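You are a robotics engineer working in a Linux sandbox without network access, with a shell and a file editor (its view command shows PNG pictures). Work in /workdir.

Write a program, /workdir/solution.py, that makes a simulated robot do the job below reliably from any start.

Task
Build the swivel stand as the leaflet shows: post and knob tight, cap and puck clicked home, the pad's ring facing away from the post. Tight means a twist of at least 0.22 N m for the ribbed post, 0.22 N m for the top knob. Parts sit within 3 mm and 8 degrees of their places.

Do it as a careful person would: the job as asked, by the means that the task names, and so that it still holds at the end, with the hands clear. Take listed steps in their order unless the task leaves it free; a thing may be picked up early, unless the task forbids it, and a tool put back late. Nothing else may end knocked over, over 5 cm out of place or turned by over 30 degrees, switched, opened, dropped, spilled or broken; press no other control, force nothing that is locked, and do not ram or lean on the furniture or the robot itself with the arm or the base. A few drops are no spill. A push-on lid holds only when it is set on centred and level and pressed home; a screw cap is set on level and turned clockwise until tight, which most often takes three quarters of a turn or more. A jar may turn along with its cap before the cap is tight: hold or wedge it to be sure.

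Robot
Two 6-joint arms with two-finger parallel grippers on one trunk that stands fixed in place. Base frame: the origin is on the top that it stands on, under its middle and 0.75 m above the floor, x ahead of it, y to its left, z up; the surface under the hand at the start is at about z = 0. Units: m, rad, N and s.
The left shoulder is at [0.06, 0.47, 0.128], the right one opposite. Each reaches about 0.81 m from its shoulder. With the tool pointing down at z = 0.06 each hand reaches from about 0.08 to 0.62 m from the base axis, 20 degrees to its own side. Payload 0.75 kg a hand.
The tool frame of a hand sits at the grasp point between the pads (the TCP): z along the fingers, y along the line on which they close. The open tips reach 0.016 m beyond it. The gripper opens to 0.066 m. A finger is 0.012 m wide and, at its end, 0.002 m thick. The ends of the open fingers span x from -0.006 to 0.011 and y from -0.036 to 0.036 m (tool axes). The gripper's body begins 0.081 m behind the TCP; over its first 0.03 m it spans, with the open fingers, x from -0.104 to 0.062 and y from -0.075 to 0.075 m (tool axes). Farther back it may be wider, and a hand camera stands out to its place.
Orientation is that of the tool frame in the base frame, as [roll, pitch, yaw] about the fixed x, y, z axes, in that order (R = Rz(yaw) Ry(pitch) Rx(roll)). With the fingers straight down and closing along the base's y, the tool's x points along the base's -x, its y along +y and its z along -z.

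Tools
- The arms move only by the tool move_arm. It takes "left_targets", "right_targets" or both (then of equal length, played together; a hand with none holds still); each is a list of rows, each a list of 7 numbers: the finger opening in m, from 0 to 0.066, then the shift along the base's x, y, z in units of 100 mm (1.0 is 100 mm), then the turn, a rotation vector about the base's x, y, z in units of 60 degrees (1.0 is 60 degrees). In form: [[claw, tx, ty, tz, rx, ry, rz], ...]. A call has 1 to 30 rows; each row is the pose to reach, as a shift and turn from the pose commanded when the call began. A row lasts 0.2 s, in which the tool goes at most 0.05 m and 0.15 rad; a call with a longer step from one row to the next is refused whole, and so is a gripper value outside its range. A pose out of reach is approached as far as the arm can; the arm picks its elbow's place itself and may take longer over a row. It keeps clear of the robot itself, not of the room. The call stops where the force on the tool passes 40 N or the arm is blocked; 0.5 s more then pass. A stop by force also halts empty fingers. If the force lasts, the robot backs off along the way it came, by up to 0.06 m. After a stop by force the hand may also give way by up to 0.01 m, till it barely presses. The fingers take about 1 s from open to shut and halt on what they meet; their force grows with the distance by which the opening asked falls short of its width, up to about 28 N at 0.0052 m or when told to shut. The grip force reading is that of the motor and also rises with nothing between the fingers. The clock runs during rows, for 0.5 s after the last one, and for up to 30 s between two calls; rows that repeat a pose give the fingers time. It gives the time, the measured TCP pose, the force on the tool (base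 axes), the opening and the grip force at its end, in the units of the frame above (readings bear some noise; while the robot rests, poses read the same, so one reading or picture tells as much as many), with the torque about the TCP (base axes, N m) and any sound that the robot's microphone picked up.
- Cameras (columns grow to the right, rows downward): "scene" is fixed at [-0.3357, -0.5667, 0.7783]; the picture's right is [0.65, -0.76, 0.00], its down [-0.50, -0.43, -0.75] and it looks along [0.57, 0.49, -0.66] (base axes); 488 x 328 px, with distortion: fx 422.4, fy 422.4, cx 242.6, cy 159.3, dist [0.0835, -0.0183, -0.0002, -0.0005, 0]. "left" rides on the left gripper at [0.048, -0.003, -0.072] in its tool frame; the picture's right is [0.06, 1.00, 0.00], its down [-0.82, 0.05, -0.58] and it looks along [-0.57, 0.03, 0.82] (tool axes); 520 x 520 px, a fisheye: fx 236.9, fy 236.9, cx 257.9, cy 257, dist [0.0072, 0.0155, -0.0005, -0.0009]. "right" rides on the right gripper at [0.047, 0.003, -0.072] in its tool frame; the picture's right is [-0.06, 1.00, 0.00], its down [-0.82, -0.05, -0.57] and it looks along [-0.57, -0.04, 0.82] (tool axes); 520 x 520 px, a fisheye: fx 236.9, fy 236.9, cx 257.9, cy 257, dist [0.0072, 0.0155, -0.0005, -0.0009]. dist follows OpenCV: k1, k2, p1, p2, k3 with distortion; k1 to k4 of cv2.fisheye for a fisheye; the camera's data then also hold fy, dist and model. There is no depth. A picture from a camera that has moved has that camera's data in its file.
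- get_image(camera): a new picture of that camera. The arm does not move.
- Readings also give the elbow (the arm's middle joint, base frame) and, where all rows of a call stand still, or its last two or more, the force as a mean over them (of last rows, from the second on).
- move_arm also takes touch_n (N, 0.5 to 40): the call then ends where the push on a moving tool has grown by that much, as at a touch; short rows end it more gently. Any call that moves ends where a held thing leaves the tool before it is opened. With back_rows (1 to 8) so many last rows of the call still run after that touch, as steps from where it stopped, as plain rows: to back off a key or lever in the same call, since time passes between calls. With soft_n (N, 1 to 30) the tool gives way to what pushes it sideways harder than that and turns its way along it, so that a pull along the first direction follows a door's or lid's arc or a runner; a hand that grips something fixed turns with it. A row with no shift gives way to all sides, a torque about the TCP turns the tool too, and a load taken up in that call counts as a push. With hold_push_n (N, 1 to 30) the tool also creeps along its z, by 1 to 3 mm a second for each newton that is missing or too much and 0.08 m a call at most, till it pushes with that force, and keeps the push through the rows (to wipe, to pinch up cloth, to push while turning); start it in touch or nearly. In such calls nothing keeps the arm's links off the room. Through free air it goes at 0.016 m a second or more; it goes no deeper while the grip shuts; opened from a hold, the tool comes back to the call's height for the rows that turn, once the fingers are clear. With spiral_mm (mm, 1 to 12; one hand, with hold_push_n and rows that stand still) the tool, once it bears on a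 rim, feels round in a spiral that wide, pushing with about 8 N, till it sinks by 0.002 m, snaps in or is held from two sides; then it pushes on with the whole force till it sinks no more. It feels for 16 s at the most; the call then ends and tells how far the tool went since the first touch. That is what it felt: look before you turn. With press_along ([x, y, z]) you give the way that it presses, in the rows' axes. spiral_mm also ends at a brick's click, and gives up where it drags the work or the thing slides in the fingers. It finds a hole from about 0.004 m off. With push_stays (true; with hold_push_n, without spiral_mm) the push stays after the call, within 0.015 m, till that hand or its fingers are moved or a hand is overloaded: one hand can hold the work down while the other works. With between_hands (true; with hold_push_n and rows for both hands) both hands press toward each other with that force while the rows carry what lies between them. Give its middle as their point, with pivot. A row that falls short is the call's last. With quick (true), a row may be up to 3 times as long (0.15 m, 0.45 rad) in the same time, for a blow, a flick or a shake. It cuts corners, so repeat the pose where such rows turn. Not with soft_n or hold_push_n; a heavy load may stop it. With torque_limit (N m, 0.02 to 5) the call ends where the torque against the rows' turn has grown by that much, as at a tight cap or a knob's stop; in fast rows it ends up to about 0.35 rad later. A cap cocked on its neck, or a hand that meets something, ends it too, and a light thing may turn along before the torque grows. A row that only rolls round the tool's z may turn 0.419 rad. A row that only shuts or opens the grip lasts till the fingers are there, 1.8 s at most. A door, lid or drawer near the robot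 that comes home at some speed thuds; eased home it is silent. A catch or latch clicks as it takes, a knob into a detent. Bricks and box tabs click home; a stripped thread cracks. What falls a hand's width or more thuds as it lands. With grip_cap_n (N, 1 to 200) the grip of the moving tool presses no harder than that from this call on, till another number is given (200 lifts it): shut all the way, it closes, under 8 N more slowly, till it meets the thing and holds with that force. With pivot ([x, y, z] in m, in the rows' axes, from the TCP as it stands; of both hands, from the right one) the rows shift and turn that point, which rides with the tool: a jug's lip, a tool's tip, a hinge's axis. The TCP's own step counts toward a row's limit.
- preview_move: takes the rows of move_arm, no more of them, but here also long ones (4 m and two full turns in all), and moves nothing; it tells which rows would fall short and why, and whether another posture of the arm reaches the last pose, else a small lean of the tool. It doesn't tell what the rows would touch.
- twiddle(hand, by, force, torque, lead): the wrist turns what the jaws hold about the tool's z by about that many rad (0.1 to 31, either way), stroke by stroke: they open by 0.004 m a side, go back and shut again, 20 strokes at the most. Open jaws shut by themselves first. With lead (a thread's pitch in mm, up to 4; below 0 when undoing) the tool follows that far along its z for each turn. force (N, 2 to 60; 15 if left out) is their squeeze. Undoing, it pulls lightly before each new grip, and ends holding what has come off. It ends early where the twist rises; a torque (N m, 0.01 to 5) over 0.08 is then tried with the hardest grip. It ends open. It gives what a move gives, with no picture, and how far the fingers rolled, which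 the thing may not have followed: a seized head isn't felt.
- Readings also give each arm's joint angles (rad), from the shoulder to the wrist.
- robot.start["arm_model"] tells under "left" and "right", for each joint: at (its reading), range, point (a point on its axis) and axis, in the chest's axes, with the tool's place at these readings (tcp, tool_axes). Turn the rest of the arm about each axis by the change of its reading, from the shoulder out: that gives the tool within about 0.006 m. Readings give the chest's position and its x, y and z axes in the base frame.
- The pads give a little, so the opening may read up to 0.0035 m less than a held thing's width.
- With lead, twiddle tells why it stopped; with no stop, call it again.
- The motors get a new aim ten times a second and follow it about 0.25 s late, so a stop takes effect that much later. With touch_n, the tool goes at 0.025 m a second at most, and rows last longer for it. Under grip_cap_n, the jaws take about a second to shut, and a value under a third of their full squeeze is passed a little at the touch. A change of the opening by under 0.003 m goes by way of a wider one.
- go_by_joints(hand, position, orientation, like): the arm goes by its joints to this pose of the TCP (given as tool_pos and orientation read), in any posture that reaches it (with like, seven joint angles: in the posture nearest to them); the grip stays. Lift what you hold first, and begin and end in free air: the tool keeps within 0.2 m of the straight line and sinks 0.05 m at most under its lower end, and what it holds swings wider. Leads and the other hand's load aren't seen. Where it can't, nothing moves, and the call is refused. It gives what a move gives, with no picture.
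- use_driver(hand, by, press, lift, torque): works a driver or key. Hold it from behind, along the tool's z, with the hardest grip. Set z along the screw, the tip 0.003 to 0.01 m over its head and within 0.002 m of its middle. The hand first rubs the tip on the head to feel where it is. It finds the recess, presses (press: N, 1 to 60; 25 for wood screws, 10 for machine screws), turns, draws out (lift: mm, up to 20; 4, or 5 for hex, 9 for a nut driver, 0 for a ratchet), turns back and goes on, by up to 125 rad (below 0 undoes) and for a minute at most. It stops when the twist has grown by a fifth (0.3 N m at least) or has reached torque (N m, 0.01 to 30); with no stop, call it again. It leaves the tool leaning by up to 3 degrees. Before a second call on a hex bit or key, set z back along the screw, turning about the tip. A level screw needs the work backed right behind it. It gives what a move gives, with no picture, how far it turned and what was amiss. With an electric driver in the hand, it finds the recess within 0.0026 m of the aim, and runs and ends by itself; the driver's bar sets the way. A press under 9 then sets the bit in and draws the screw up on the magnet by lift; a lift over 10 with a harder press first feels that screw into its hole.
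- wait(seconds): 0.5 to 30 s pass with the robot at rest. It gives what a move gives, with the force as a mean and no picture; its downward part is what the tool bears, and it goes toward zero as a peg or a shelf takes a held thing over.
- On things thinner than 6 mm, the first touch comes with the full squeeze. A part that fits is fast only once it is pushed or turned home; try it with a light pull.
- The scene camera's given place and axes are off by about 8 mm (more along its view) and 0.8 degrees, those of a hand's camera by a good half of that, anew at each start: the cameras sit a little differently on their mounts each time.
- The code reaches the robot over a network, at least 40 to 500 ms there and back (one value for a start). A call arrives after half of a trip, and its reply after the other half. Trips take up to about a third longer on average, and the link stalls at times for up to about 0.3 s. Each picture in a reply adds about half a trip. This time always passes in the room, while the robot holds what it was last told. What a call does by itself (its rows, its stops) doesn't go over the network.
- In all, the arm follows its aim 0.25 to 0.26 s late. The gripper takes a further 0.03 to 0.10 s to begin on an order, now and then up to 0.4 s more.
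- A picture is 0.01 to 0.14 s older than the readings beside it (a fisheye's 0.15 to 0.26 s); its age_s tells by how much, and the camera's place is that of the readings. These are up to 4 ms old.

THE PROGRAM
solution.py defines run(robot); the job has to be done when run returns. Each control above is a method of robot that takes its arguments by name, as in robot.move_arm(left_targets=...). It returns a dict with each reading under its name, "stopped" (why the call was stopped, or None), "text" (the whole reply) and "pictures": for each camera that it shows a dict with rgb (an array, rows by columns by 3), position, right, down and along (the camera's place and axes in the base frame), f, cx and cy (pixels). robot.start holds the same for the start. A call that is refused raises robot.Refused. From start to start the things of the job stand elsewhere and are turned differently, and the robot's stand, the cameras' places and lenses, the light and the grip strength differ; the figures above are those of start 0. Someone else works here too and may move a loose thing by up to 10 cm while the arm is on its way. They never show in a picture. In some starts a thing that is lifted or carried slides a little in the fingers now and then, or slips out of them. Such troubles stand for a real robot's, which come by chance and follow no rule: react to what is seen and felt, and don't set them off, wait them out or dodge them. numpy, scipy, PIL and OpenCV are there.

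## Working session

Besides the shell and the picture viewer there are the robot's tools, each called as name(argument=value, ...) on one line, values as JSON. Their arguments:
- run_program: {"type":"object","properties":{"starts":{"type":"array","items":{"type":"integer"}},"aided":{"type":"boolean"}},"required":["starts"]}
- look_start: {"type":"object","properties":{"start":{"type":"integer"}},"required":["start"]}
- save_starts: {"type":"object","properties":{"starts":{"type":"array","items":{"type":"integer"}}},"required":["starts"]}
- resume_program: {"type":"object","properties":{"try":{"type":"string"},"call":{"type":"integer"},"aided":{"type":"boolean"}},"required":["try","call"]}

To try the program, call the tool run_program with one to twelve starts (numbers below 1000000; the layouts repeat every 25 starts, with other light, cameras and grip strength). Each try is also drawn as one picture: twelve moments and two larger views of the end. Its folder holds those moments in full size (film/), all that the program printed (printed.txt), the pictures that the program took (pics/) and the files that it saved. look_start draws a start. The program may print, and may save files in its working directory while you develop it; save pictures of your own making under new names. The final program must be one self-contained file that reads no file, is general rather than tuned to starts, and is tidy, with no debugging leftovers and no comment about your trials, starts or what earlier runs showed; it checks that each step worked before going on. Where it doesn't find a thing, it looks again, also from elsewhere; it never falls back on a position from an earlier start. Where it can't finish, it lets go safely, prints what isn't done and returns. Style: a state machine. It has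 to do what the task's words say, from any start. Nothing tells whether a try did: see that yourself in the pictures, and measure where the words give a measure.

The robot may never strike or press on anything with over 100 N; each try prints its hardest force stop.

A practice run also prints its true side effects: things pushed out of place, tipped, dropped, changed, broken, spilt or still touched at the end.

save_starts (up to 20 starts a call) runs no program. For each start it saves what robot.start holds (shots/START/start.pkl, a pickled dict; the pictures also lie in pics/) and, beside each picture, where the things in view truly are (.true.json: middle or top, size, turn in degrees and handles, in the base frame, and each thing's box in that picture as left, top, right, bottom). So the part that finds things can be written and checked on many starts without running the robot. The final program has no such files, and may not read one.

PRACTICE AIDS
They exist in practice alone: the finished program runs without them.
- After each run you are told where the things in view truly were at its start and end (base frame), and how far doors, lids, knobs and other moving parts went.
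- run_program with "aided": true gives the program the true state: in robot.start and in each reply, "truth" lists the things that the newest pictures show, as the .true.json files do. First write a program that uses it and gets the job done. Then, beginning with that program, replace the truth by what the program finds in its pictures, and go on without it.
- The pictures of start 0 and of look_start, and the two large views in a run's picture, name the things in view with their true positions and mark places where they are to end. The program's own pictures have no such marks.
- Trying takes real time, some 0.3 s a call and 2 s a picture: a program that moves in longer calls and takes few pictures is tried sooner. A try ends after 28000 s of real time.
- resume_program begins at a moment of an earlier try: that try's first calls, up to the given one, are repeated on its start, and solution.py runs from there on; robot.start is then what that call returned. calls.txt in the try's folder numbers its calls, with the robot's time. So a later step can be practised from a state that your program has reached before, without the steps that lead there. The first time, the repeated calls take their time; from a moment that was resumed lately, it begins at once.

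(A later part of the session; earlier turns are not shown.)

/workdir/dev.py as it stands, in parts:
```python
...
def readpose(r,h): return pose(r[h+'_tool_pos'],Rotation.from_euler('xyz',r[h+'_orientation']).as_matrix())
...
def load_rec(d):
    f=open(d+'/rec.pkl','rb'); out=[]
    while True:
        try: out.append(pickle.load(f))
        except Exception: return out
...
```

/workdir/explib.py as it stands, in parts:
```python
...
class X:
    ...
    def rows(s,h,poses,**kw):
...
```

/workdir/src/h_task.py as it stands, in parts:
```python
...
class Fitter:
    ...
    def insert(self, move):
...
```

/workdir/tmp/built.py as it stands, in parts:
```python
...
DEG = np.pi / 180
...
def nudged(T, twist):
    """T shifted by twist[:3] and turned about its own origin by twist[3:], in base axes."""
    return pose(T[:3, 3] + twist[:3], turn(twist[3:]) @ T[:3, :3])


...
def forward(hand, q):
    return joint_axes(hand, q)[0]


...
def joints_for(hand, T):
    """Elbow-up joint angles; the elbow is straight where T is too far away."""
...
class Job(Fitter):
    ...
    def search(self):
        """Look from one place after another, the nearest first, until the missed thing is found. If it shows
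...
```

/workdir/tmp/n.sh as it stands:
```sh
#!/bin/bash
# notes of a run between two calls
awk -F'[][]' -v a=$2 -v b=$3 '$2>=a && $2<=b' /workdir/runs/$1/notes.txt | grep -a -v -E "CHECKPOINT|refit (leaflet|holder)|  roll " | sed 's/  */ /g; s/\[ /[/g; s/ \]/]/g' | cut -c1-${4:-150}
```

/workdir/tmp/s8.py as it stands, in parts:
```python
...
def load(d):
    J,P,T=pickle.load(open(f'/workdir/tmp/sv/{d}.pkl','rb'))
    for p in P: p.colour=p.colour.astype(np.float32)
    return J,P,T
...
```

View /workdir/tmp/a.png

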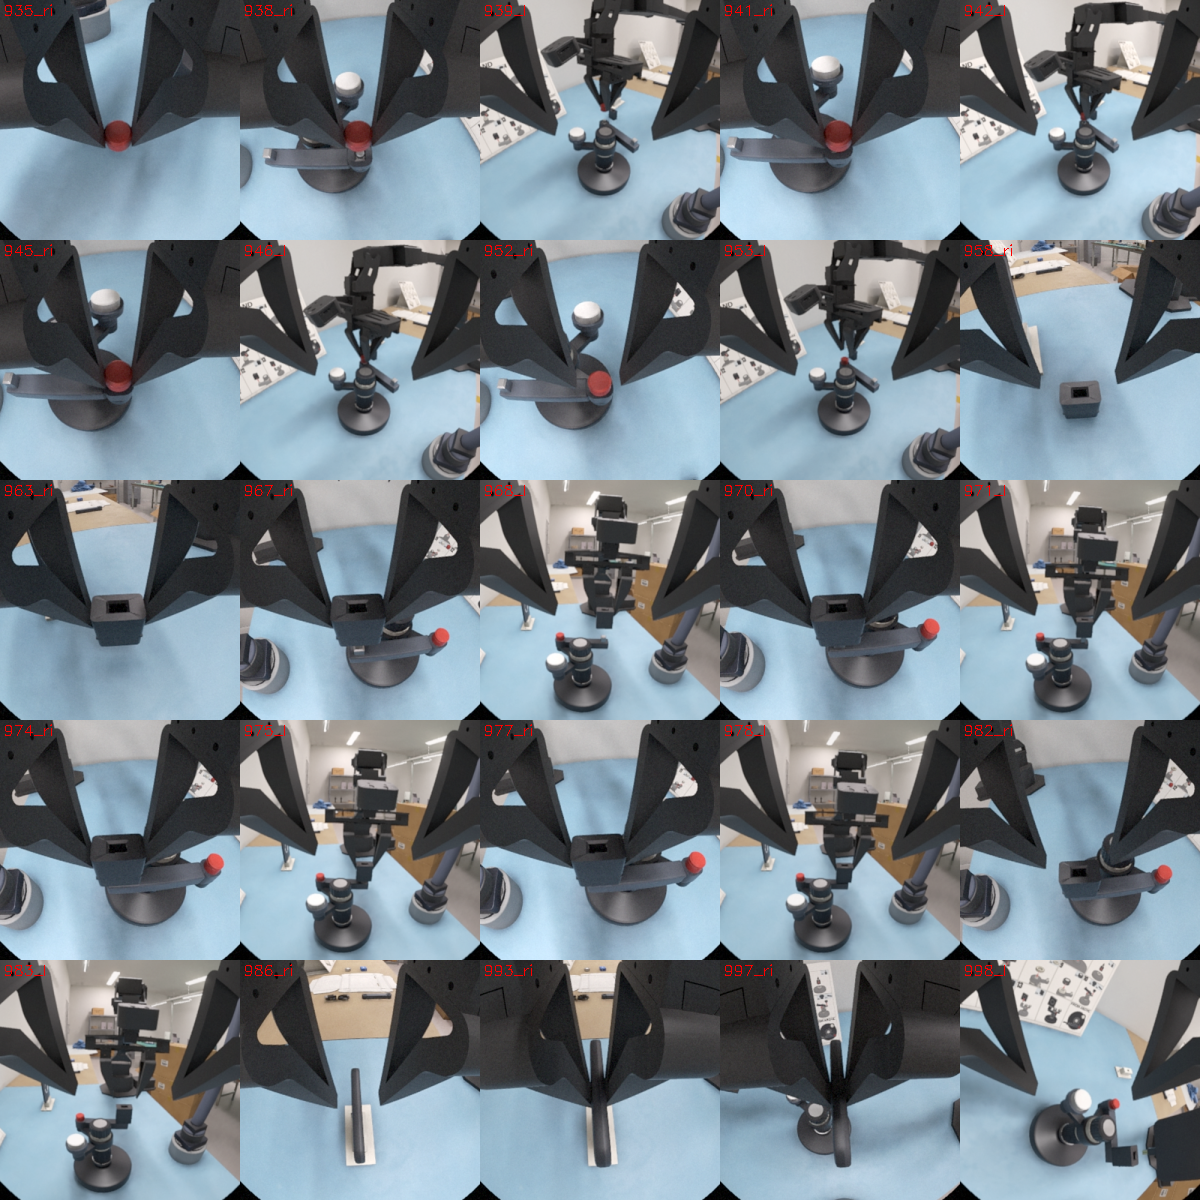

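```bash
cd /workdir && for s in 147 148 152; do echo == $s; n=$(grep -a "pick socket" runs/030_start$s/notes.txt | awk -F'[][]' '$2>500{print $2}' | head -1); tmp/n.sh 030_start$s $n 5000 190 | grep -v -E "watch|in hand" ; done; grep -n "heard" dev.py
```

```text
== 147
[928] pick socket right lean 0.383 width 0.031 off [-0.03 -1.66 -0.46 -1.6 6.5 -0.1]
[935] refit socket 0.873 0.906 [0.14 0.19 -0.13 -3.99 2.64 -1.49]
[935] look 0.873 0.833 [2.58 -0.9 35.93] err [nan nan nan] tilt 1.2/None
[939] look 0.914 0.9 [-1.65 -1.38 13.99] err [nan nan nan] tilt 1.2/None
[946] TEXT heard: pop
[946] peck [-0.53 -0.93 14.79] [-0.98 -0.58 7.79] entry 11.0 F [-2.1, -3.5, 0.6]
[948] look 0.777 0.815 [-0.13 -0.71 9.03] err [nan nan nan] tilt 1.3/None
[954] peck [-0.61 -0.7 12.54] [-0.19 0.29 8.72] entry 11.0 F [-1.9, -4.3, 0.8]
[956] refit socket 0.735 0.874 [-0.47 -0.34 1.18 5.62 5.22 3.92]
[956] look 0.88 0.863 [0.41 0.26 8.44] err [nan nan nan] tilt 1.6/None
[959] look 0.89 0.812 [0.34 0.01 7.9] err [nan nan nan] tilt 1.7/None
[959] down [0.34 0.01 7.9] F [-1.5, 0.0, 5.9]
[959] SETBACK the socket sticks on its way down
[968] look 0.89 0.798 [1.02 1.3 36.98] err [nan nan nan] tilt 2.7/None
[972] look 0.908 0.877 [0.72 0.22 14.79] err [nan nan nan] tilt 2.3/None
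[977] peck [-0.13 0. 13.1] [0.15 0.64 8.5] entry 11.0 F [-0.5, -2.5, 1.7]
[979] look 0.915 0.882 [0.22 -0.4 8.6] err [nan nan nan] tilt 2.6/None
[982] look 0.878 0.899 [0.06 -0.62 1.18] err [nan nan nan] tilt 2.9/None
[982] down [0.06 -0.62 1.18] F [-0.7, -4.3, 1.3]
[987] seen 0.935 [0.08 -0.23 -0.24 7.51 -0.31 2.37] (None, None, None, None)
[996] pick cap right lean 0.324 width 0.017 off [0.19 -0.22 -1.52 0.68 -9.02 2.21]
[997] press 12 139.337 [0.0, -1.0, 9.7]
[998] TEXT heard: snap
[998] press 19 138.447 [1.3, 1.1, 19.6]
[1002] seen 0.901 [-0.05 0.06 0.14 -1.8 -0.33 -0.04] (None, None, None, None)
[1008] pick pad right lean 0.124 width 0.007 off [0.43 0.45 0.44 0.58 -0.88 -1.21]
[1014] look 0.843 0.988 [-2.81 2.13 35.45] err [nan nan nan] tilt 1.6/None
[1017] look 0.874 0.987 [-2.98 1.64 35.2] err [nan nan nan] tilt 1.5/None
[1023] look 0.801 0.975 [-0.13 -0.41 26.5] err [nan nan nan] tilt 1.4/None
[1025] peck [1.48 1.11 22.19] [-0.14 -0.53 15.43] entry 22.0 F [-2.1, -9.6, -4.6]
[1027] look 0.778 0.962 [0.04 -0.15 15.47] err [nan nan nan] tilt 1.2/None
[1030] look 0.831 0.968 [-0.08 0.14 17.51] err [nan nan nan] tilt 1.8/None
[1032] peck [0.54 0.08 10.14] [0.41 0.88 7.83] entry 12.0 F [-1.9, -8.5, -6.0]
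[1034] look 0.822 0.974 [0.2 0.65 7.78] err [nan nan nan] tilt 1.1/None
[1037] look 0.783 0.95 [0.5 0.28 5.1] err [nan nan nan] tilt 1.3/None
[1037] down [0.5 0.28 5.1] F [-1.0, -2.7, -0.7]
[1042] seen 0.554 [0.1 -0.16 0.13 2.64 -4.29 -4.9] (None, None, None, None)
== 148
[929] pick socket right lean 10.203 width 0.019 off [-0.06 1.1 -0.5 -2.23 -3.52 -2.28]
[935] look 0.884 0.877 [3.29 -0.4 35.83] err [nan nan nan] tilt 1.5/None
[939] look 0.862 0.876 [0.58 -0.75 17.74] err [nan nan nan] tilt 1.4/None
[946] TEXT heard: pop
[946] peck [-0.87 -1.64 12.16] [-0.36 -0.2 7.26] entry 11.0 F [-0.3, -2.1, 1.4]
[948] look 0.856 0.918 [-0.6 -0.32 7.49] err [nan nan nan] tilt 0.8/None
[951] look 0.877 0.938 [-0.1 -0.35 1.03] err [nan nan nan] tilt 1.0/None
[951] down [-0.1 -0.35 1.03] F [-1.7, -6.1, -0.9]
[953] TEXT heard: snap
[956] seen 0.946 [0.14 0.08 -0.31 -1.14 -1.82 -0.98] (None, None, None, None)
[962] pick pad right lean 0.293 width 0.007 off [0.21 0.84 0.15 -3.27 -2.37 -2.16]
[968] look 0.924 0.904 [-1.49 -0.62 39.03] err [nan nan nan] tilt 1.6/None
[971] look 0.799 0.798 [-1.02 -0.01 39.17] err [nan nan nan] tilt 1.8/None
[977] look 0.887 0.761 [0.94 -0.58 24.82] err [nan nan nan] tilt 3.0/None
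[983] peck [0.18 -1.16 24.7] [0.55 1.67 21.31] entry 22.0 F [0.5, 0.4, 2.1]
[985] look 0.81 0.738 [0.71 1.63 22.] err [nan nan nan] tilt 3.0/None
[991] peck [-0.29 0.18 20.58] [0.25 -0.16 18.27] entry 22.0 F [-1.2, -10.4, -6.1]
[993] look 0.909 0.767 [-0.2 -0.31 18.81] err [nan nan nan] tilt 2.4/None
[998] look 0.884 0.789 [-0.46 -0.96 19.97] err [nan nan nan] tilt 3.1/None
[1001] peck [-0.15 -1.09 12.63] [0.07 1.1 9.23] entry 12.0 F [-0.8, -6.9, -3.2]
[1003] look 0.911 0.808 [-0.04 0.38 9.14] err [nan nan nan] tilt 2.4/None
[1006] look 0.906 0.796 [0.07 -0.16 3.47] err [nan nan nan] tilt 2.3/None
[1006] down [0.07 -0.16 3.47] F [-0.9, -7.1, -4.2]
[1011] seen 0.904 [-0.19 0.17 0.32 2.11 -4.18 -1.16] (None, None, None, None)
== 152
[878] pick socket right lean 10.066 width 0.031 off [0.66 0.44 -0.45 -0.03 1.16 -2.96]
[884] look 0.9 0.845 [0.21 -1.51 36.93] err [nan nan nan] tilt 1.4/None
[888] look 0.911 0.794 [-0.18 -0.4 18.37] err [nan nan nan] tilt 2.0/None
[890] TEXT heard: pop
[890] peck [0.92 0.71 13.68] [0.7 0.63 8.16] entry 11.0 F [-1.0, -0.2, 3.3]
[892] look 0.887 0.76 [1. 0.22 9.19] err [nan nan nan] tilt 1.4/None
[893] TEXT heard: snap
[900] peck [1.03 0.35 12.36] [1.09 0.55 8.71] entry 11.0 F [-0.9, -3.8, 2.5]
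[902] look 0.872 0.784 [0.96 0.39 9.24] err [nan nan nan] tilt 1.3/None
[903] TEXT heard: pop
[905] refit link 0.542 0.788 [0.27 0.1 0.29 26.23 -55.75 -9.64]
[905] look 0.876 0.798 [0.2 -0.06 9.35] err [nan nan nan] tilt 1.0/None
[905] down [0.2 -0.06 9.35] F [-2.7, -4.7, 5.6]
[905] SETBACK the socket sticks on its way down
[910] refit link 0.543 0.787 [0.14 -0.22 0.19 -4.31 56.1 22.38]
[914] look 0.91 0.782 [-1.07 -0.56 35.52] err [nan nan nan] tilt 2.7/None
[918] look 0.897 0.807 [-0.59 -1.01 18.13] err [nan nan nan] tilt 2.8/None
[926] peck [0.43 0.11 12.55] [-0.39 0.85 7.92] entry 11.0 F [-0.1, -3.2, 0.3]
[928] look 0.863 0.811 [-0.09 -0.05 8.95] err [nan nan nan] tilt 2.0/None
[931] look 0.927 0.826 [-0.28 -0.24 0.38] err [nan nan nan] tilt 1.5/None
[931] down [-0.28 -0.24 0.38] F [-0.5, -3.7, -0.7]
[936] seen 0.958 [0.06 -0.03 -0.2 3.25 -3.57 4.24] (None, None, None, None)
[943] pick cap right lean 0.487 width 0.017 off [0.08 0.89 0.22 -8.48 -0.2 1.43]
[944] TEXT heard: snap
[944] press 12 139.55 [1.1, 3.0, 13.6]
[948] seen 0.837 [-0.1 -0.03 0.05 0.35 -0.5 -0.02] (None, None, None, None)
[953] pick pad right lean 0.067 width 0.007 off [-1.51 -1.23 0.8 -0.81 -2.01 0.67]
[959] look 0.942 0.972 [0.46 -0. 35.8] err [nan nan nan] tilt 0.6/None
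[962] look 0.885 0.919 [1.08 1.54 34.73] err [nan nan nan] tilt 0.6/None
[965] look 0.87 0.93 [0.11 -1.43 27.15] err [nan nan nan] tilt 1.7/None
[968] peck [0.48 1.05 24.79] [0.44 0.09 16.99] entry 22.0 F [-2.0, -7.2, -4.1]
[970] look 0.811 0.921 [0.86 -0.03 17.24] err [nan nan nan] tilt 1.3/None
[974] look 0.846 0.935 [-0.82 0.03 17.36] err [nan nan nan] tilt 1.0/None
[978] peck [0.39 0.92 15.85] [-0. -1.04 5.44] entry 12.0 F [-1.3, -6.5, -2.8]
[980] look 0.862 0.906 [0.89 -0.06 5.52] err [nan nan nan] tilt 1.1/None
[983] look 0.879 0.898 [0.25 0.69 5.12] err [nan nan nan] tilt 0.7/None
[983] down [0.25 0.69 5.12] F [0.3, 0.9, 3.0]
[988] seen 0.893 [0.26 0.41 0.38 5.93 -3.06 13.48] (None, None, None, None)
```

```bash
cd /workdir && cat > tmp/pk.py <<'EOF'
import re,glob,sys,numpy as np
num=r'-?\d+\.?\d*'
for kind in sys.argv[2:]:
  print('==',kind)
  for f in sorted(glob.glob(f'runs/{sys.argv[1]}*/notes.txt')):
    cur=None; out=[]
    for l in open(f,errors='ignore'):
        m=re.search(r'pick (\w+) (\w+) lean ([\d.]+) width ([\d.]+)',l)
        if m:
            cur=m[1]
            if cur==kind: out.append(f'<{m[2][0]} {float(m[3]):.0f} w{float(m[4])*1e3:.0f}>')
        if cur!=kind: continue
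        if 'heard' in l: out.append(l.split('heard:')[1].strip().upper())
        v=[float(x) for x in re.findall(num,l)]
        if ' peck ' in l: out.append('(%.1f,%.1f,%.1f>%.1f,%.1f,%.1f F%.0f,%.0f)'%(*v[1:7],v[9],v[10])); pk=True
        elif ' down [' in l: out.append('D%.1f F%.0f'%(v[3],v[6]))
    print(f[14:17],' '.join(out))
EOF
python tmp/pk.py 030 socket pad; sed -n 1,200p dev.py
```

```text
== socket
145 <r 10 w19> (1.0,0.7,13.2>0.5,0.7,7.3 F-1,2) D2.5 F1
146 <r 30 w31> (0.1,0.2,12.5>0.2,0.6,8.2 F-1,2) D1.8 F-0
147 <r 0 w31> POP (-0.5,-0.9,14.8>-1.0,-0.6,7.8 F-4,1) (-0.6,-0.7,12.5>-0.2,0.3,8.7 F-4,1) D7.9 F6 (-0.1,0.0,13.1>0.1,0.6,8.5 F-2,2) D1.2 F1
148 <r 10 w19> POP (-0.9,-1.6,12.2>-0.4,-0.2,7.3 F-2,1) D1.0 F-1 SNAP
149 <r 20 w31> (-0.7,-1.2,12.2>0.8,0.6,9.5 F-0,1) (-0.5,-1.5,10.4>-0.1,0.1,10.1 F-1,1) (-0.3,-0.4,12.5>-0.1,0.1,8.0 F-2,1) D0.8 F0
150 <r 1 w19> <r 0 w31> (-0.1,-0.1,11.8>0.2,0.9,9.8 F-0,1) (-0.4,-2.2,10.8>0.0,0.3,9.7 F-2,1) (-0.0,0.4,14.8>-0.2,-1.8,3.4 F-9,-2) D3.6 F-0
151 <r 0 w31> (0.7,0.6,11.1>0.3,1.0,6.3 F-4,-1) D2.0 F-0
152 <r 10 w31> POP (0.9,0.7,13.7>0.7,0.6,8.2 F-0,3) SNAP (1.0,0.3,12.4>1.1,0.6,8.7 F-4,2) POP D9.3 F6 (0.4,0.1,12.6>-0.4,0.8,7.9 F-3,0) D0.4 F-1
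153 <r 1 w31> (0.3,-0.1,14.4>0.8,0.4,7.2 F-4,0) D3.9 F4
154 <r 0 w31> (0.1,1.1,12.9>0.4,0.8,6.8 F-1,2) D3.1 F2
155 <r 0 w19> (-0.1,0.5,13.3>0.1,0.7,8.1 F-1,1) D0.1 F-1
157 <r 1 w19> <r 0 w19> (0.7,0.7,13.4>0.6,0.9,6.9 F-0,3) D0.6 F-1
== pad
145 <r 0 w7> (-0.5,-2.2,24.3>-0.4,1.0,20.2 F-3,-1) (-0.3,-0.1,24.8>-0.5,1.8,20.5 F-1,1) (0.1,0.4,25.5>0.7,0.4,18.1 F-3,-2) (-1.1,-1.8,15.2>-0.1,-1.6,6.9 F-6,-5) D3.2 F-4
146 <r 0 w7> (0.1,0.1,25.1>0.2,0.1,19.5 F-2,0) (0.1,-1.0,14.6>0.6,0.2,8.3 F-3,-1) D3.1 F-0
147 <r 0 w7> (1.5,1.1,22.2>-0.1,-0.5,15.4 F-10,-5) (0.5,0.1,10.1>0.4,0.9,7.8 F-8,-6) D5.1 F-1
148 <r 0 w7> (0.2,-1.2,24.7>0.6,1.7,21.3 F0,2) (-0.3,0.2,20.6>0.2,-0.2,18.3 F-10,-6) (-0.1,-1.1,12.6>0.1,1.1,9.2 F-7,-3) D3.5 F-4
149 <r 0 w7> (-1.1,-0.4,24.0>-0.4,0.8,20.1 F0,0) (-0.2,0.3,24.6>0.0,1.3,19.0 F-0,1) (-0.3,-0.4,15.3>-0.4,-0.3,7.8 F-3,-1) D3.8 F2
150 <r 0 w7> (1.1,0.3,25.7>-0.4,-0.3,16.6 F-7,-5) (-0.1,-2.1,15.2>0.1,0.1,13.6 F-0,0) (0.5,0.6,17.1>-0.3,0.4,6.4 F-6,-3) D1.4 F-3
151 <r 1 w7> (-1.0,-0.9,25.4>-1.1,0.3,18.8 F-5,-5) (-0.8,0.7,17.0>-0.5,1.0,8.9 F-2,-0) D2.2 F-3
152 <r 0 w7> (0.5,1.1,24.8>0.4,0.1,17.0 F-7,-4) (0.4,0.9,15.8>-0.0,-1.0,5.4 F-6,-3) D5.1 F3
153 <r 0 w7> (0.7,-1.0,21.8>0.7,-0.7,18.1 F-7,-3) (0.5,-1.2,12.8>0.5,-0.1,9.1 F-5,-2) D3.0 F-1
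154 <r 0 w7> (0.1,0.7,25.9>0.6,0.3,17.7 F-1,0) (0.3,0.2,16.1>0.1,-0.1,6.4 F-8,-4) D6.0 F2 (-0.0,0.3,26.8>0.3,1.6,18.4 F1,2) (-1.1,-0.8,15.2>-0.6,-0.7,8.4 F-1,2) D1.2 F-1
155 <r 1 w7> (-0.4,0.1,25.3>0.9,2.5,21.3 F-0,1) (-0.6,-0.2,26.2>-0.2,1.1,18.9 F0,1) (-0.0,-0.6,16.3>0.0,0.3,9.6 F-0,2) D0.9 F-2
157 <r 0 w7> (-0.1,-0.3,25.2>0.4,1.2,19.7 F-0,1) (-0.0,-1.0,16.1>-0.2,-1.1,6.7 F-6,-4) D1.8 F-3
import glob,pickle,sys,time
for f in sorted(glob.glob('/workdir/src/*.py')): exec(compile(open(f).read(),f,'exec'))
np.set_printoptions(precision=2,suppress=True,linewidth=200)
def readpose(r,h): return pose(r[h+'_tool_pos'],Rotation.from_euler('xyz',r[h+'_orientation']).as_matrix())
def campose(p): 
    U,_,V=np.linalg.svd(np.stack([p['right'],p['down'],p['along']],1)); return pose(p['position'],U@V)
def sheet(ims,cols,path='/workdir/tmp/a.png'):
    ims=list(ims)
    while len(ims)%cols: ims.append(np.zeros_like(ims[0]))
    cv2.imwrite(path,np.vstack([np.hstack(ims[i:i+cols]) for i in range(0,len(ims),cols)]))
def overlay(rgb,lens,cam,E,k=2,gamma=0.6):
    im=cv2.resize((255*(rgb[...,::-1]/255.)**gamma).astype(np.uint8),None,fx=k,fy=k,interpolation=cv2.INTER_CUBIC)
    for b,e in E.items():
        u=lens.project(apply(inverse(cam)@b.T,e.points)); r=e.errors(cam,b.T)
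        for (x,y),v in zip((u+.5)*k-.5,r): cv2.circle(im,(int(x*16),int(y*16)),16,(0,255,0) if abs(v)<.6 else (0,255,255) if abs(v)<1.2 else (0,0,255),-1,cv2.LINE_AA,4)
    return im
def crop_overlay(rgb,lens,cam,E,b,n=400,pad=12):
    u=lens.project(apply(inverse(cam)@b.T,E[b].points)) if len(E[b].points) else lens.project(apply(inverse(cam)@b.T,np.zeros((1,3))))
    c=(u.max(0)+u.min(0))/2; h=(u.max(0)-u.min(0)).max()/2+pad; k=n/2/h
    M=np.array([[k,0,n/2-k*c[0]],[0,k,n/2-k*c[1]]])
    im=cv2.warpAffine((255*(rgb[...,::-1]/255.)**.6).astype(np.uint8),M,(n,n),flags=cv2.INTER_CUBIC)
    for bb,e in E.items():
        u=lens.project(apply(inverse(cam)@bb.T,e.points)); r=e.errors(cam,bb.T)
        for (x,y),v in zip(u*k+M[:,2],r): cv2.circle(im,(int(x*16),int(y*16)),18,(0,255,0) if abs(v)<.6 else (0,255,255) if abs(v)<1.2 else (0,0,255),-1,cv2.LINE_AA,4)
    return im[::-1,::-1].copy()
MOVES=[]
def trace_move(arm,start,goal,heading,run,free):
    MOVES.append(dict(h=arm.hand,start=start,goal=goal,heading=heading,run=run,free=free,q=arm.q,aim=arm.aim.copy(),bias=arm.bias.copy(),slack=arm.slack.copy(),F=np.r_[arm.reply[arm.hand+'_force'],arm.reply[arm.hand+'_torque']],t=arm.reply['clock']))
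class Rec:
    "records every call, so that a try can be replayed offline"
    def __init__(s,robot,n=0):
        s.r=robot; s.start=robot.start; s.Refused=robot.Refused; s.n=n; s.f=open('rec.pkl','wb'); s.truth=robot.start.get('truth'); s.dump('start',{},robot.start)
    def dump(s,name,kw,r):
        r=dict(r); r['pictures']={c:{**p,'rgb':cv2.imencode('.png',p['rgb'])[1]} for c,p in (r.get('pictures') or {}).items()}
        pickle.dump((s.n,name,kw,r),s.f); s.f.flush()
    def __getattr__(s,name):
        if name.startswith('_') or name in('r',): raise AttributeError(name)
        def call(**kw):
            r=getattr(s.r,name)(**kw); s.n+=1; s.dump(name,kw,r)
            if r.get('truth'): s.truth=r['truth']
            for line in r['text'].split('\n'):
                if name!='get_image' and not re.match(r'(clock|left_|right_|chest|stops so far|(left|right) joints allow)',line): note('      TEXT',line[:200])
            return r
        return call
    def __getstate__(s): return {'n':s.n}
    def __setstate__(s,d): s.__dict__.update(d)
def load_rec(d):
    f=open(d+'/rec.pkl','rb'); out=[]
    while True:
        try: out.append(pickle.load(f))
        except Exception: return out
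def decoded(r):
    r=dict(r); r['pictures']={c:{**p,'rgb':cv2.imdecode(p['rgb'],1)} for c,p in r['pictures'].items()}; return r
class Replay:
    Refused=KeyError
    def __init__(s,d,n=None):
        s.L=load_rec(d); s.start=decoded(s.L[0][3]); s.n0=s.L[0][0]; s.n=s.n0 if n is None else n
    def __getattr__(s,name):
        if name.startswith('_') or name=='L': raise AttributeError(name)
        def call(**kw):
            s.n+=1; n,nm,k,r=s.L[s.n-s.n0]; assert nm==name,(n,nm,name); return decoded(r)
        return call
def trace_photo(*a): pass
NAMES={'round base plate':'plate','steel slug':'slug','base cover':'cover','silver trim ring':'trim','white glide ring':'glide','two armed collar':'collar','pinned link':'link','pad socket':'socket','ring marked pad':'pad','watch cradle':'cradle','ribbed post':'post','top knob':'knob','red pin cap':'cap','white watch puck':'puck'}
def truth_bodies(T):
    B=[]
    for t in T:
        if t['name'] not in NAMES: continue
        k=NAMES[t['name']]; R=rz(t['yaw']*DEG); B.append(Body(k,SHAPES[k],pose(np.r_[t['centre'][:2],t['foot_top_z'][0]]+R[:,0]*{'collar':-0.0155,'link':0.0445}.get(k,0),R)))
    return B
def survey_of(d,n=16):
    R=Replay(d); A={h:Arm(R,h) for h in HANDS}; P=[]
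    for k,name,kw,r in R.L:
        if name=='get_image' and len(P)<n: R.n=k-1; P.append(A[kw['camera']].photograph())
    import json
    return World(list(A.values())),P,truth_bodies(json.load(open(f'/workdir/shots/{int(d.split("start")[-1])%25}/pics/000_scene.true.json'))['things'])
import os,re
LOG=None
def note(*a):
    global LOG
    if LOG is None: LOG=open('notes.txt','w') if '/runs/' in os.getcwd() else sys.stdout
    print(f'[{ROBOT[0].n if ROBOT else ""}]',*[round(float(x),3) if isinstance(x,float) else x for x in a],file=LOG,flush=True)
ROBOT=[]
def trace_photo(views,ag):
    if ROBOT and '/runs/' in os.getcwd():
        for i,(photo,edges) in enumerate(views.items()):
            with open('looks.pkl','ab') as f: pickle.dump((ROBOT[0].n-len(views)+1+i,photo.camera,[(b.kind,b.T,isinstance(b.parent,Arm),e.points.astype('f'),e.errors(photo.camera,b.T).astype('f'),ag.get(b)) for b,e in edges.items()]),f)
def true_of(kind,near):
    T=[t for t in (ROBOT[0].truth or []) if NAMES.get(t['name'])==kind]
    if T:
        t=min(T,key=lambda t:norm(np.array(t['centre'])-near)); return t['centre'],t['foot_top_z'],t['yaw'],t['tilt']
    return (None,)*4
def checkpoint(obj,tag):
    if obj.overview: return
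    pickle.dump(obj,open(f'ck_{ROBOT[0].n}.pkl','wb')); note('CHECKPOINT',tag)
def upgrade(J,d):
    if not hasattr(J,'sounds'): J.sounds=['snap']*sum(s.done and s.fixing=='clicks' for s in J.steps); J.overview=[]
    for a in J.arms:
        a.sounds=J.sounds
        if not hasattr(a,'lens'):
            a.lens=Lens(pickle.load(open(f'/workdir/runs/{d}/rec.pkl','rb'))[3]['pictures'][a.hand]); a.view=free_view(a.lens,a.mount,OPEN,(520,520))
def restore(robot,d,n):
    obj=pickle.load(open(f'/workdir/runs/{d}/ck_{n}.pkl','rb')); robot=Rec(robot,n); ROBOT[:]=[robot]
    for a in obj.arms: a.robot=robot
    upgrade(obj,d)
    return obj
def show_looks(d,ns,cols=3,n=520,crop=None,dots=True):
    R={k:r for k,name,kw,r in load_rec(d) if name=='get_image'}; L={}; f=open(d+'/looks.pkl','rb')
    while True:
        try: x=pickle.load(f); L[x[0]]=x
        except Exception: break
    ims=[]
    for k in ns:
        k=max(j for j in R if j<=k); p=list(decoded(R[k])['pictures'].values())[0]; lens=Lens(p); cx,cy,h=crop or (260,260,260); s=n/2/h; M=np.array([[-s,0,n/2+s*cx],[0,-s,n/2+s*cy]])
        im=cv2.warpAffine((255*(p['rgb'][...,::-1]/255.)**.65).astype(np.uint8),M,(n,n),flags=cv2.INTER_CUBIC)
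        if k in L and dots:
            for kind,T,held,pts,err,ag in L[k][2]:
                for (x,y),v in zip(lens.project(apply(inverse(L[k][1])@T,pts))*-s+M[:,2],err): cv2.circle(im,(int(x*16),int(y*16)),13,(0,255,0) if abs(v)<.6 else (0,255,255) if abs(v)<1.2 else (0,0,255),-1,cv2.LINE_AA,4)
        cv2.putText(im,str(k),(3,18),0,.6,(0,255,255),1); ims.append(im)
    sheet(ims,cols)

def truth_offset(body,other=None):
    def err(body):
        B=[b for b in truth_bodies(ROBOT[0].truth or []) if b.kind==body.kind]
        return (body.T-min(B,key=lambda b:norm(b.T[:3,3]-body.T[:3,3])).T)[:3,3] if B else np.nan*UP
    return 'err '+str(((err(body)-(err(other) if other else 0))*1e3).round(1))+f' tilt {tilt_of(body.T)/DEG:.1f}/{true_of(body.kind,body.T[:3,3])[3]}'
def resumed(robot,d,n):
    J=restore(robot,d,n)
    for old,new in zip(J.steps,leaflet_steps()):
        for k in ('seat','entries','turns','fixing','carrier','frail','sag'): setattr(old,k,getattr(new,k))
    for b in J.world.bodies: b.solids=SHAPES[b.kind]
    return J
def joint_margin(hand,T):
    q=joints_for(hand,T); return min((q-JOINT_MIN).min(),(JOINT_MAX-q).min())
def standing(T): return pose(T[:3,3]*[1,1,0],rz(yaw_of(T)))
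```

```bash
cd /workdir && export OPENBLAS_NUM_THREADS=1 && python tmp/pk.py 023 socket | cut -c1-250; python tmp/pk.py 030 cap knob | cut -c1-200; ls -la runs/*/rec.pkl | awk '{print $5,$9}' | tail -14; grep -a -c "pick socket" runs/0{17,18,19,20}_start5/notes.txt runs/023_start120/notes.txt runs/024_start10[124]/notes.txt; ls runs | tr '\n' ' ' | tail -c 900
```

```text
== socket
100 <r 0 w19> <r 0 w31> (-0.6,-1.0,12.3>-0.2,-0.5,8.5 F-4,-0) D3.2 F1
101 <r 0 w31> POP (0.2,-0.4,12.6>0.4,0.5,7.8 F-5,-0) D1.1 F-0
102 <r 0 w19> (-0.1,0.8,12.4>0.0,0.9,8.0 F-2,0) D1.8 F-1
103 <r 0 w31> (0.1,0.9,11.7>0.5,1.3,4.8 F-3,-0) D4.2 F1
104 <r 0 w31> POP (0.9,1.2,13.7>-0.4,-0.1,5.9 F-6,0) D2.3 F1
118 <r 0 w31> <r 0 w31> (0.5,-0.7,14.0>0.1,-0.8,5.6 F-4,-1) D3.4 F0
119 
120 
121 <r 30 w31> POP (0.7,0.3,12.8>0.1,1.3,10.0 F-4,4) (-0.2,0.9,14.8>-0.3,2.7,11.7 F-5,7) (-1.1,0.3,15.3>-0.6,4.5,13.3 F-2,8) (0.6,1.6,14.1>0.9,2.9,12.2 F-5,10) (-1.1,1.3,15.7>-0.9,0.8,5.4 F-3,4) D0.9 F4
122 <r 0 w31> (-0.7,-1.5,14.6>-0.6,-1.2,6.7 F-1,-0) D2.8 F1
123 <r 10 w19> (0.2,1.3,13.3>0.6,1.5,7.9 F-1,0) D1.7 F2
124 <r 20 w31> (-0.3,-1.6,12.9>-0.3,-0.6,7.4 F-2,0) D2.6 F-0
== cap
145 <r 0 w17> (-0.0,0.9,9.5>0.4,1.8,8.4 F-2,6) <r 0 w17> (-0.5,-1.2,8.2>0.2,-0.3,5.9 F-4,0) D1.4 F2 SNAP
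146 <r 0 w17> (0.3,0.7,14.2>-0.1,-0.0,8.4 F-4,7) (0.4,1.0,14.8>0.4,1.3,9.2 F-5,6) <r 0 w17> (0.4,0.3,11.5>0.2,0.2,7.9 F-3,5) (-0.0,-0.7,10.7>-0.1,-0.5,5.4 F-3,2) D2.0 F10 SNAP
147 <r 1 w17> (0.0,0.2,11.0>-0.1,-0.4,1.8 F-5,0) D1.8 F3 SNAP <r 0 w17> SNAP
148 <r 20 w17> (-0.5,-0.5,10.2>-0.1,0.2,6.1 F0,4) (0.8,0.4,11.4>0.2,-0.0,4.3 F-3,1) D1.5 F4 SNAP
149 <r 0 w17> (0.3,0.6,11.1>-0.1,-0.1,7.0 F-4,5) (-0.2,0.6,11.7>0.4,0.9,7.8 F-6,7) (0.6,-0.5,9.8>0.9,0.4,6.9 F-2,2) (0.2,1.1,12.4>-0.5,0.2,2.5 F-5,0) D1.6 F4 SNAP
150 <r 20 w17> (0.0,0.3,9.9>-0.2,0.1,4.8 F-6,-1) D4.5 F7 SNAP
151 <r 1 w17> (0.6,1.1,11.9>0.2,0.9,6.8 F-4,4) (-0.7,0.3,11.3>-0.2,0.8,6.5 F-2,2) (0.0,0.2,11.5>-0.1,-0.2,4.4 F-4,1) <r 0 w17> (-0.4,0.3,10.0>-0.0,-0.3,1.9 F-4,-0) D1.9 F6 SNAP
152 <r 0 w17> <r 0 w17> (0.8,1.4,11.2>0.5,0.7,5.5 F-1,3) SNAP D-0.2 F8 <r 0 w17> SNAP
153 <r 1 w17> (0.1,-1.3,9.3>0.2,-0.5,6.8 F-2,2) (0.1,0.2,10.2>-0.1,-0.1,3.4 F-4,1) SNAP D1.1 F11
154 <r 0 w17> (-0.1,0.0,11.1>0.3,0.3,7.0 F-4,3) (-0.1,-0.1,10.5>-0.6,-0.7,3.5 F-5,-1) D2.9 F6 SNAP
155 <l 0 w17> <l 10 w17> (0.4,-0.1,12.3>-0.1,-0.3,5.0 F-2,2) D3.2 F10 SNAP
157 <r 10 w17> (-0.1,-0.9,9.6>0.1,-0.4,4.9 F-0,2) D2.2 F6 SNAP
== knob
145 <l 0 w37> (0.4,-0.7,13.4>0.1,-0.6,8.2 F4,-0) D7.9 F7
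146 <l 0 w36> (-0.5,-0.6,15.3>-0.1,-1.3,10.5 F5,2) D7.9 F14
147 <r 1 w36> (-0.3,-0.3,8.2>-0.3,-0.2,8.2 F-3,4) D8.0 F11
148 <l 0 w36> (-0.1,-0.2,15.0>-0.2,0.1,9.1 F5,0) D8.3 F14
149 <r 0 w36> (-0.1,0.3,13.5>-0.1,0.1,8.5 F-5,0) D8.1 F17
150 <r 1 w35> (0.2,0.9,12.1>0.1,0.9,11.0 F-1,3) (0.5,0.6,12.7>-0.2,0.7,8.6 F-4,2) D8.3 F9
151 <r 1 w35> (0.6,1.3,14.3>0.2,1.0,10.4 F-4,3) D8.1 F8
152 <r 0 w37> (0.7,0.5,17.0>-0.2,0.4,7.9 F-0,2) D7.7 F7
153 <r 0 w36> (-0.4,-0.7,12.4>0.4,0.5,12.1 F-3,2) (0.6,-0.3,13.9>0.2,-0.6,10.4 F-4,0) D7.7 F14
154 <r 20 w37> <r 0 w35> (0.6,1.3,15.1>0.7,0.9,11.1 F-3,2) (-0.8,-0.3,17.2>-0.8,0.1,8.4 F-7,0) D8.0 F7
155 <r 0 w36> (0.6,1.1,15.9>-0.2,0.1,8.3 F-8,1) D8.2 F9
157 <r 0 w37> (0.5,0.0,14.7>-0.1,0.0,8.3 F-2,-0) D8.0 F9
29446953 runs/014_start13/rec.pkl
32714016 runs/014_start5/rec.pkl
1705753 runs/015_start0/rec.pkl
1741992 runs/015_start13/rec.pkl
1743918 runs/015_start5/rec.pkl
7346954 runs/016_start5/rec.pkl
5112595 runs/017_start5/rec.pkl
1273098 runs/018_start5/rec.pkl
8240217 runs/019_start5/rec.pkl
13023728 runs/020_start5/rec.pkl
33479251 runs/023_start120/rec.pkl
25783579 runs/024_start101/rec.pkl
24585635 runs/024_start102/rec.pkl
27345358 runs/024_start104/rec.pkl
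runs/017_start5/notes.txt:0
runs/018_start5/notes.txt:0
runs/019_start5/notes.txt:0
runs/020_start5/notes.txt:1
runs/023_start120/notes.txt:0
runs/024_start101/notes.txt:1
runs/024_start102/notes.txt:0
runs/024_start104/notes.txt:1
t0 021_start1 021_start13 021_start2 021_start3 021_start4 021_start6 021_start7 022_start105 022_start108 022_start109 022_start110 022_start111 022_start112 022_start114 022_start115 022_start116 022_start117 023_start100 023_start101 023_start102 023_start103 023_start104 023_start118 023_start119 023_start120 023_start121 023_start122 023_start123 023_start124 024_start101 024_start102 024_start104 025_start131 025_start132 029_start133 029_start134 029_start135 029_start136 029_start137 029_start138 029_start139 029_start140 029_start141 029_start142 029_start143 029_start144 030_start145 030_start146 030_start147 030_start148 030_start149 030_start150 030_start151 030_start152 030_start153 030_start154 030_start155 030_start157 034_start156 034_start158 034_start159 034_start160 034_start161 034_start162 034_start163 034_start164 034_start165 034_start166 034_start167 034_start168 
```

```bash
cd /workdir && export OPENBLAS_NUM_THREADS=1 && cat > tmp/jq.py <<'EOF'
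import sys; sys.path.insert(0,'/workdir')
from dev import *
def trace(d,hand='right'):
    L=load_rec('runs/'+d); cks=sorted(int(f.split('ck_')[1][:-4]) for f in glob.glob(f'runs/{d}/ck_*.pkl'))
    J=pickle.load(open(f'runs/{d}/ck_{cks[0]}.pkl','rb')); arm=J.arms[hand=='right']; aim=arm.aim.copy(); out=[]
    for n,name,kw,r in L:
        if n<=cks[0] or name!='move_arm' or hand+'_targets' not in kw: continue
        S=forward(hand,aim); rows=[joints_for(hand,nudged(S,np.r_[np.array(t[1:4])/10,np.array(t[4:])*60*DEG])) for t in kw[hand+'_targets']]
        aim=rows[-1]; out.append((n,np.array(rows),joints_for(hand,readpose(r,hand)),r))
    return out
if __name__=='__main__':
    import __main__,dev
    np.set_printoptions(precision=1,suppress=True,linewidth=220,sign=' ',floatmode='fixed')
    T=trace(sys.argv[1]); a,b=map(int,sys.argv[2:4])
    for (n0,R0,q0,r0),(n,R,q,r) in zip(T,T[1:]):
        if a<=n<=b: print(n,len(R),'daim',(R[-1]-R0[-1])*1e3,'dq',(q-q0)*1e3,'aim-q',(R[-1]-q)*1e3,'p',np.array(r['right_tool_pos'])*1e3,'F',r['right_force'])
EOF
tmp/n.sh 024_start104 0 5000 150 | grep -E "pick|peck|heard|down|SETB"; tmp/n.sh 024_start101 0 5000 150 | grep -E "pick|peck|heard|down|SETB"
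```

```text
[43] pick puck right lean 40.0 width 0.027 off [-0.06 0.13 0.12 0.9 1.64 -0.43]
[66] pick knob right lean 30.0 width 0.037 off [-1.15 0.67 0.79 -2.31 -2.71 -1.11]
[91] pick socket right lean 30.0 width 0.031 off [-0.57 -0.38 -1.66 3.68 -4.25 4.5]
[112] pick cradle right lean 40.0 width 0.035 off [-0.12 -1.71 1.91 6.1 2.83 3.99]
[134] pick post left lean 40.0 width 0.038 off [0.81 -0.7 0.51 9.2 -0.56 1.96]
[152] pick trim left lean 30.0 width 0.039 off [-0.55 1.23 0.29 0.8 3.08 1.67]
[173] pick slug left lean 40.0 width 0.027 off [-0.61 -0.01 0.19 3.19 -2.83 -0.36]
[47] pick cap right lean 40.0 width 0.017 off [-0.55 -2.17 0.46 17.77 1.07 2.88]
[70] pick puck left lean 30.0 width 0.027 off [0.26 2.96 -0.87 -6.5 2.16 -0.06]
[93] pick knob right lean 40.0 width 0.037 off [2.03 -0.63 2.32 5.92 4.18 -11.95]
[116] pick socket right lean 30.0 width 0.031 off [-0.52 0.67 0.21 2.92 7.53 3.37]
[141] pick post left lean 30.0 width 0.038 off [-0.37 -0.23 0.34 -2.68 -2.18 5.53]
[164] pick trim left lean 30.0 width 0.041 off [-0.02 -0.47 -0.86 2.95 1.52 -6.93]
[187] pick slug left lean 30.0 width 0.027 off [0.05 -1.35 -0.12 7.03 -4.82 -0.91]
```

```bash
cd /workdir && export OPENBLAS_NUM_THREADS=1 && tmp/n.sh 020_start5 0 5000 150 | grep -E "pick|peck|heard|down|SETB"; tmp/n.sh 023_start120 0 5000 130 | grep -E "pick|peck|heard|down|SETB"; ls runs/020_start5 | head -30 | tr '\n' ' '; ls tmp/*.pkl tmp/*.np* 2>/dev/null
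```

```text
[597] pick link right lean 0.0 width 0.017 off [0.09 1.27 0.05 -8.67 0.23 4.93]
[606] set down 0.828 est-true [-0.9 -2.5 0.] tilt 0.0/0
[612] pick link right lean 10.0 width 0.02 off [-0.19 0.9 -0.41 -7.13 -2.02 -0.6]
[618] peck [0.09 0.22 31.45] [0.11 0.68 17.64] entry 24.5 F [-0.6, 0.5, 0.7]
[623] peck [0.1 0.05 17.43] [-1.21 1.01 9.95] entry 15.0 F [-1.7, -0.9, 1.4]
[625] down [-0.46 1.38 2.09] F [-2.4, 0.4, 13.5]
[634] pick puck right lean 0.0 width 0.026 off [-0.42 -0.16 -1.65 1.94 -5.25 -1.53]
[648] TEXT heard: snap
[648] peck [0.51 0.27 7.64] [0.08 -0.35 0.71] entry 4.0 F [-2.3, -7.1, 0.9]
[663] pick cap left lean 10.0 width 0.017 off [0.11 -0.17 -0.59 -0.13 -1.07 0.19]
[674] peck [-0.04 0.16 14.52] [0.06 0.59 4.26] entry 8.5 F [-1.5, 7.2, -0.5]
[676] down [0.12 0.21 3.18] F [1.9, -8.7, 5.3]
[678] TEXT heard: snap
[689] pick socket right lean 0.0 width 0.031 off [-0.78 -1.17 0.2 1.35 -6.05 4.99]
[698] TEXT heard: pop
[698] peck [0.38 -0.46 23.53] [-0.94 0.69 6.18] entry 12.0 F [0.4, -5.2, 0.0]
[700] down [-1.26 2.23 -0.3] F [0.4, 6.0, 3.5]
[710] pick pad right lean 0.0 width 0.007 off [1.14 0.36 -0.4 -0.77 6.17 -3.71]
[723] peck [0.24 0.03 26.33] [0.19 2.38 15.77] entry 22.0 F [0.1, -0.5, 2.0]
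[726] down [0.44 1.54 -0.89] F [1.7, 7.7, 4.2]
[44] pick plate left lean 0.0 width 0.021 off [-1.59 0.51 -1.65 0.25 -7.67 -1.6]
[45] SETBACK the left arm stopped in row 9 (left hand): the held thing left the tool; the commanded pose is now the measured one
[56] pick plate left lean 0.0 width 0.021 off [0.83 0.46 -1.46 -1.02 0.96 1.08]
[65] set down err [0.1 -2.8 0.] tilt 0.0/0
[71] pick slug left lean 0.0 width 0.026 off [0.11 0.02 0.85 -4.82 -3.13 3.87]
[85] SETBACK the left arm stopped in row 1 (left hand): the held thing left the tool; the commanded pose is now the measured one
[130] pick cap right lean 0.0 width 0.017 off [-1.32 -1.08 -1.78 7.38 -0.68 -3.25]
[139] set down err [nan nan nan] tilt 0.0/None
[145] pick slug right lean 20.0 width 0.026 off [0.62 0.43 1.91 -0.83 -3.21 -2.38]
[154] set down err [0.7 -2.7 0.] tilt 0.0/0
[160] pick cap right lean 0.0 width 0.017 off [2.02 -0.88 0.81 3.42 10.04 -0.21]
[169] set down err [nan nan nan] tilt 0.0/None
[174] pick cap right lean 0.0 width 0.017 off [0.74 -0.03 -0.14 -0.67 -1.75 3.44]
[183] set down err [nan nan nan] tilt 0.0/None
[185] SETBACK the slug is not where it was
[191] SETBACK the slug is not where it was
[201] pick cap right lean 0.0 width 0.017 off [-1.04 0.56 -2.96 -2.36 -8.76 -1.53]
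[204] SETBACK the right arm stopped in row 8 (right hand): the held thing left the tool; the commanded pose is now the measured on
[221] pick cap right lean 0.0 width 0.017 off [1.52 0.2 0.03 -1.99 3.35 -1.3]
[230] set down err [nan nan nan] tilt 0.0/None
[236] pick cap right lean 0.0 width 0.017 off [0.25 0.86 2.17 -3.07 0.48 1.01]
[245] set down err [nan nan nan] tilt 0.0/None
[250] pick cap right lean 0.0 width 0.017 off [-2.11 0.43 -1.94 -0.78 -9.97 -1.06]
[259] set down err [nan nan nan] tilt 0.0/None
[265] pick cap right lean 0.0 width 0.017 off [1.11 0.45 0.23 -5.16 5.41 2.25]
[274] set down err [nan nan nan] tilt 0.0/None
[274] SETBACK no way
calls.txt ck_592.pkl ck_606.pkl ck_614.pkl ck_629.pkl ck_636.pkl ck_649.pkl ck_656.pkl ck_665.pkl ck_676.pkl ck_683.pkl ck_691.pkl ck_704.pkl ck_712.pkl ck_730.pkl film.png looks.pkl notes.txt printed.txt rec.pkl solution.py tmp/mc_157.pkl
tmp/mounts.pkl
tmp/rp.pkl
tmp/true_101.pkl
tmp/true_102.pkl
tmp/true_104.pkl
```

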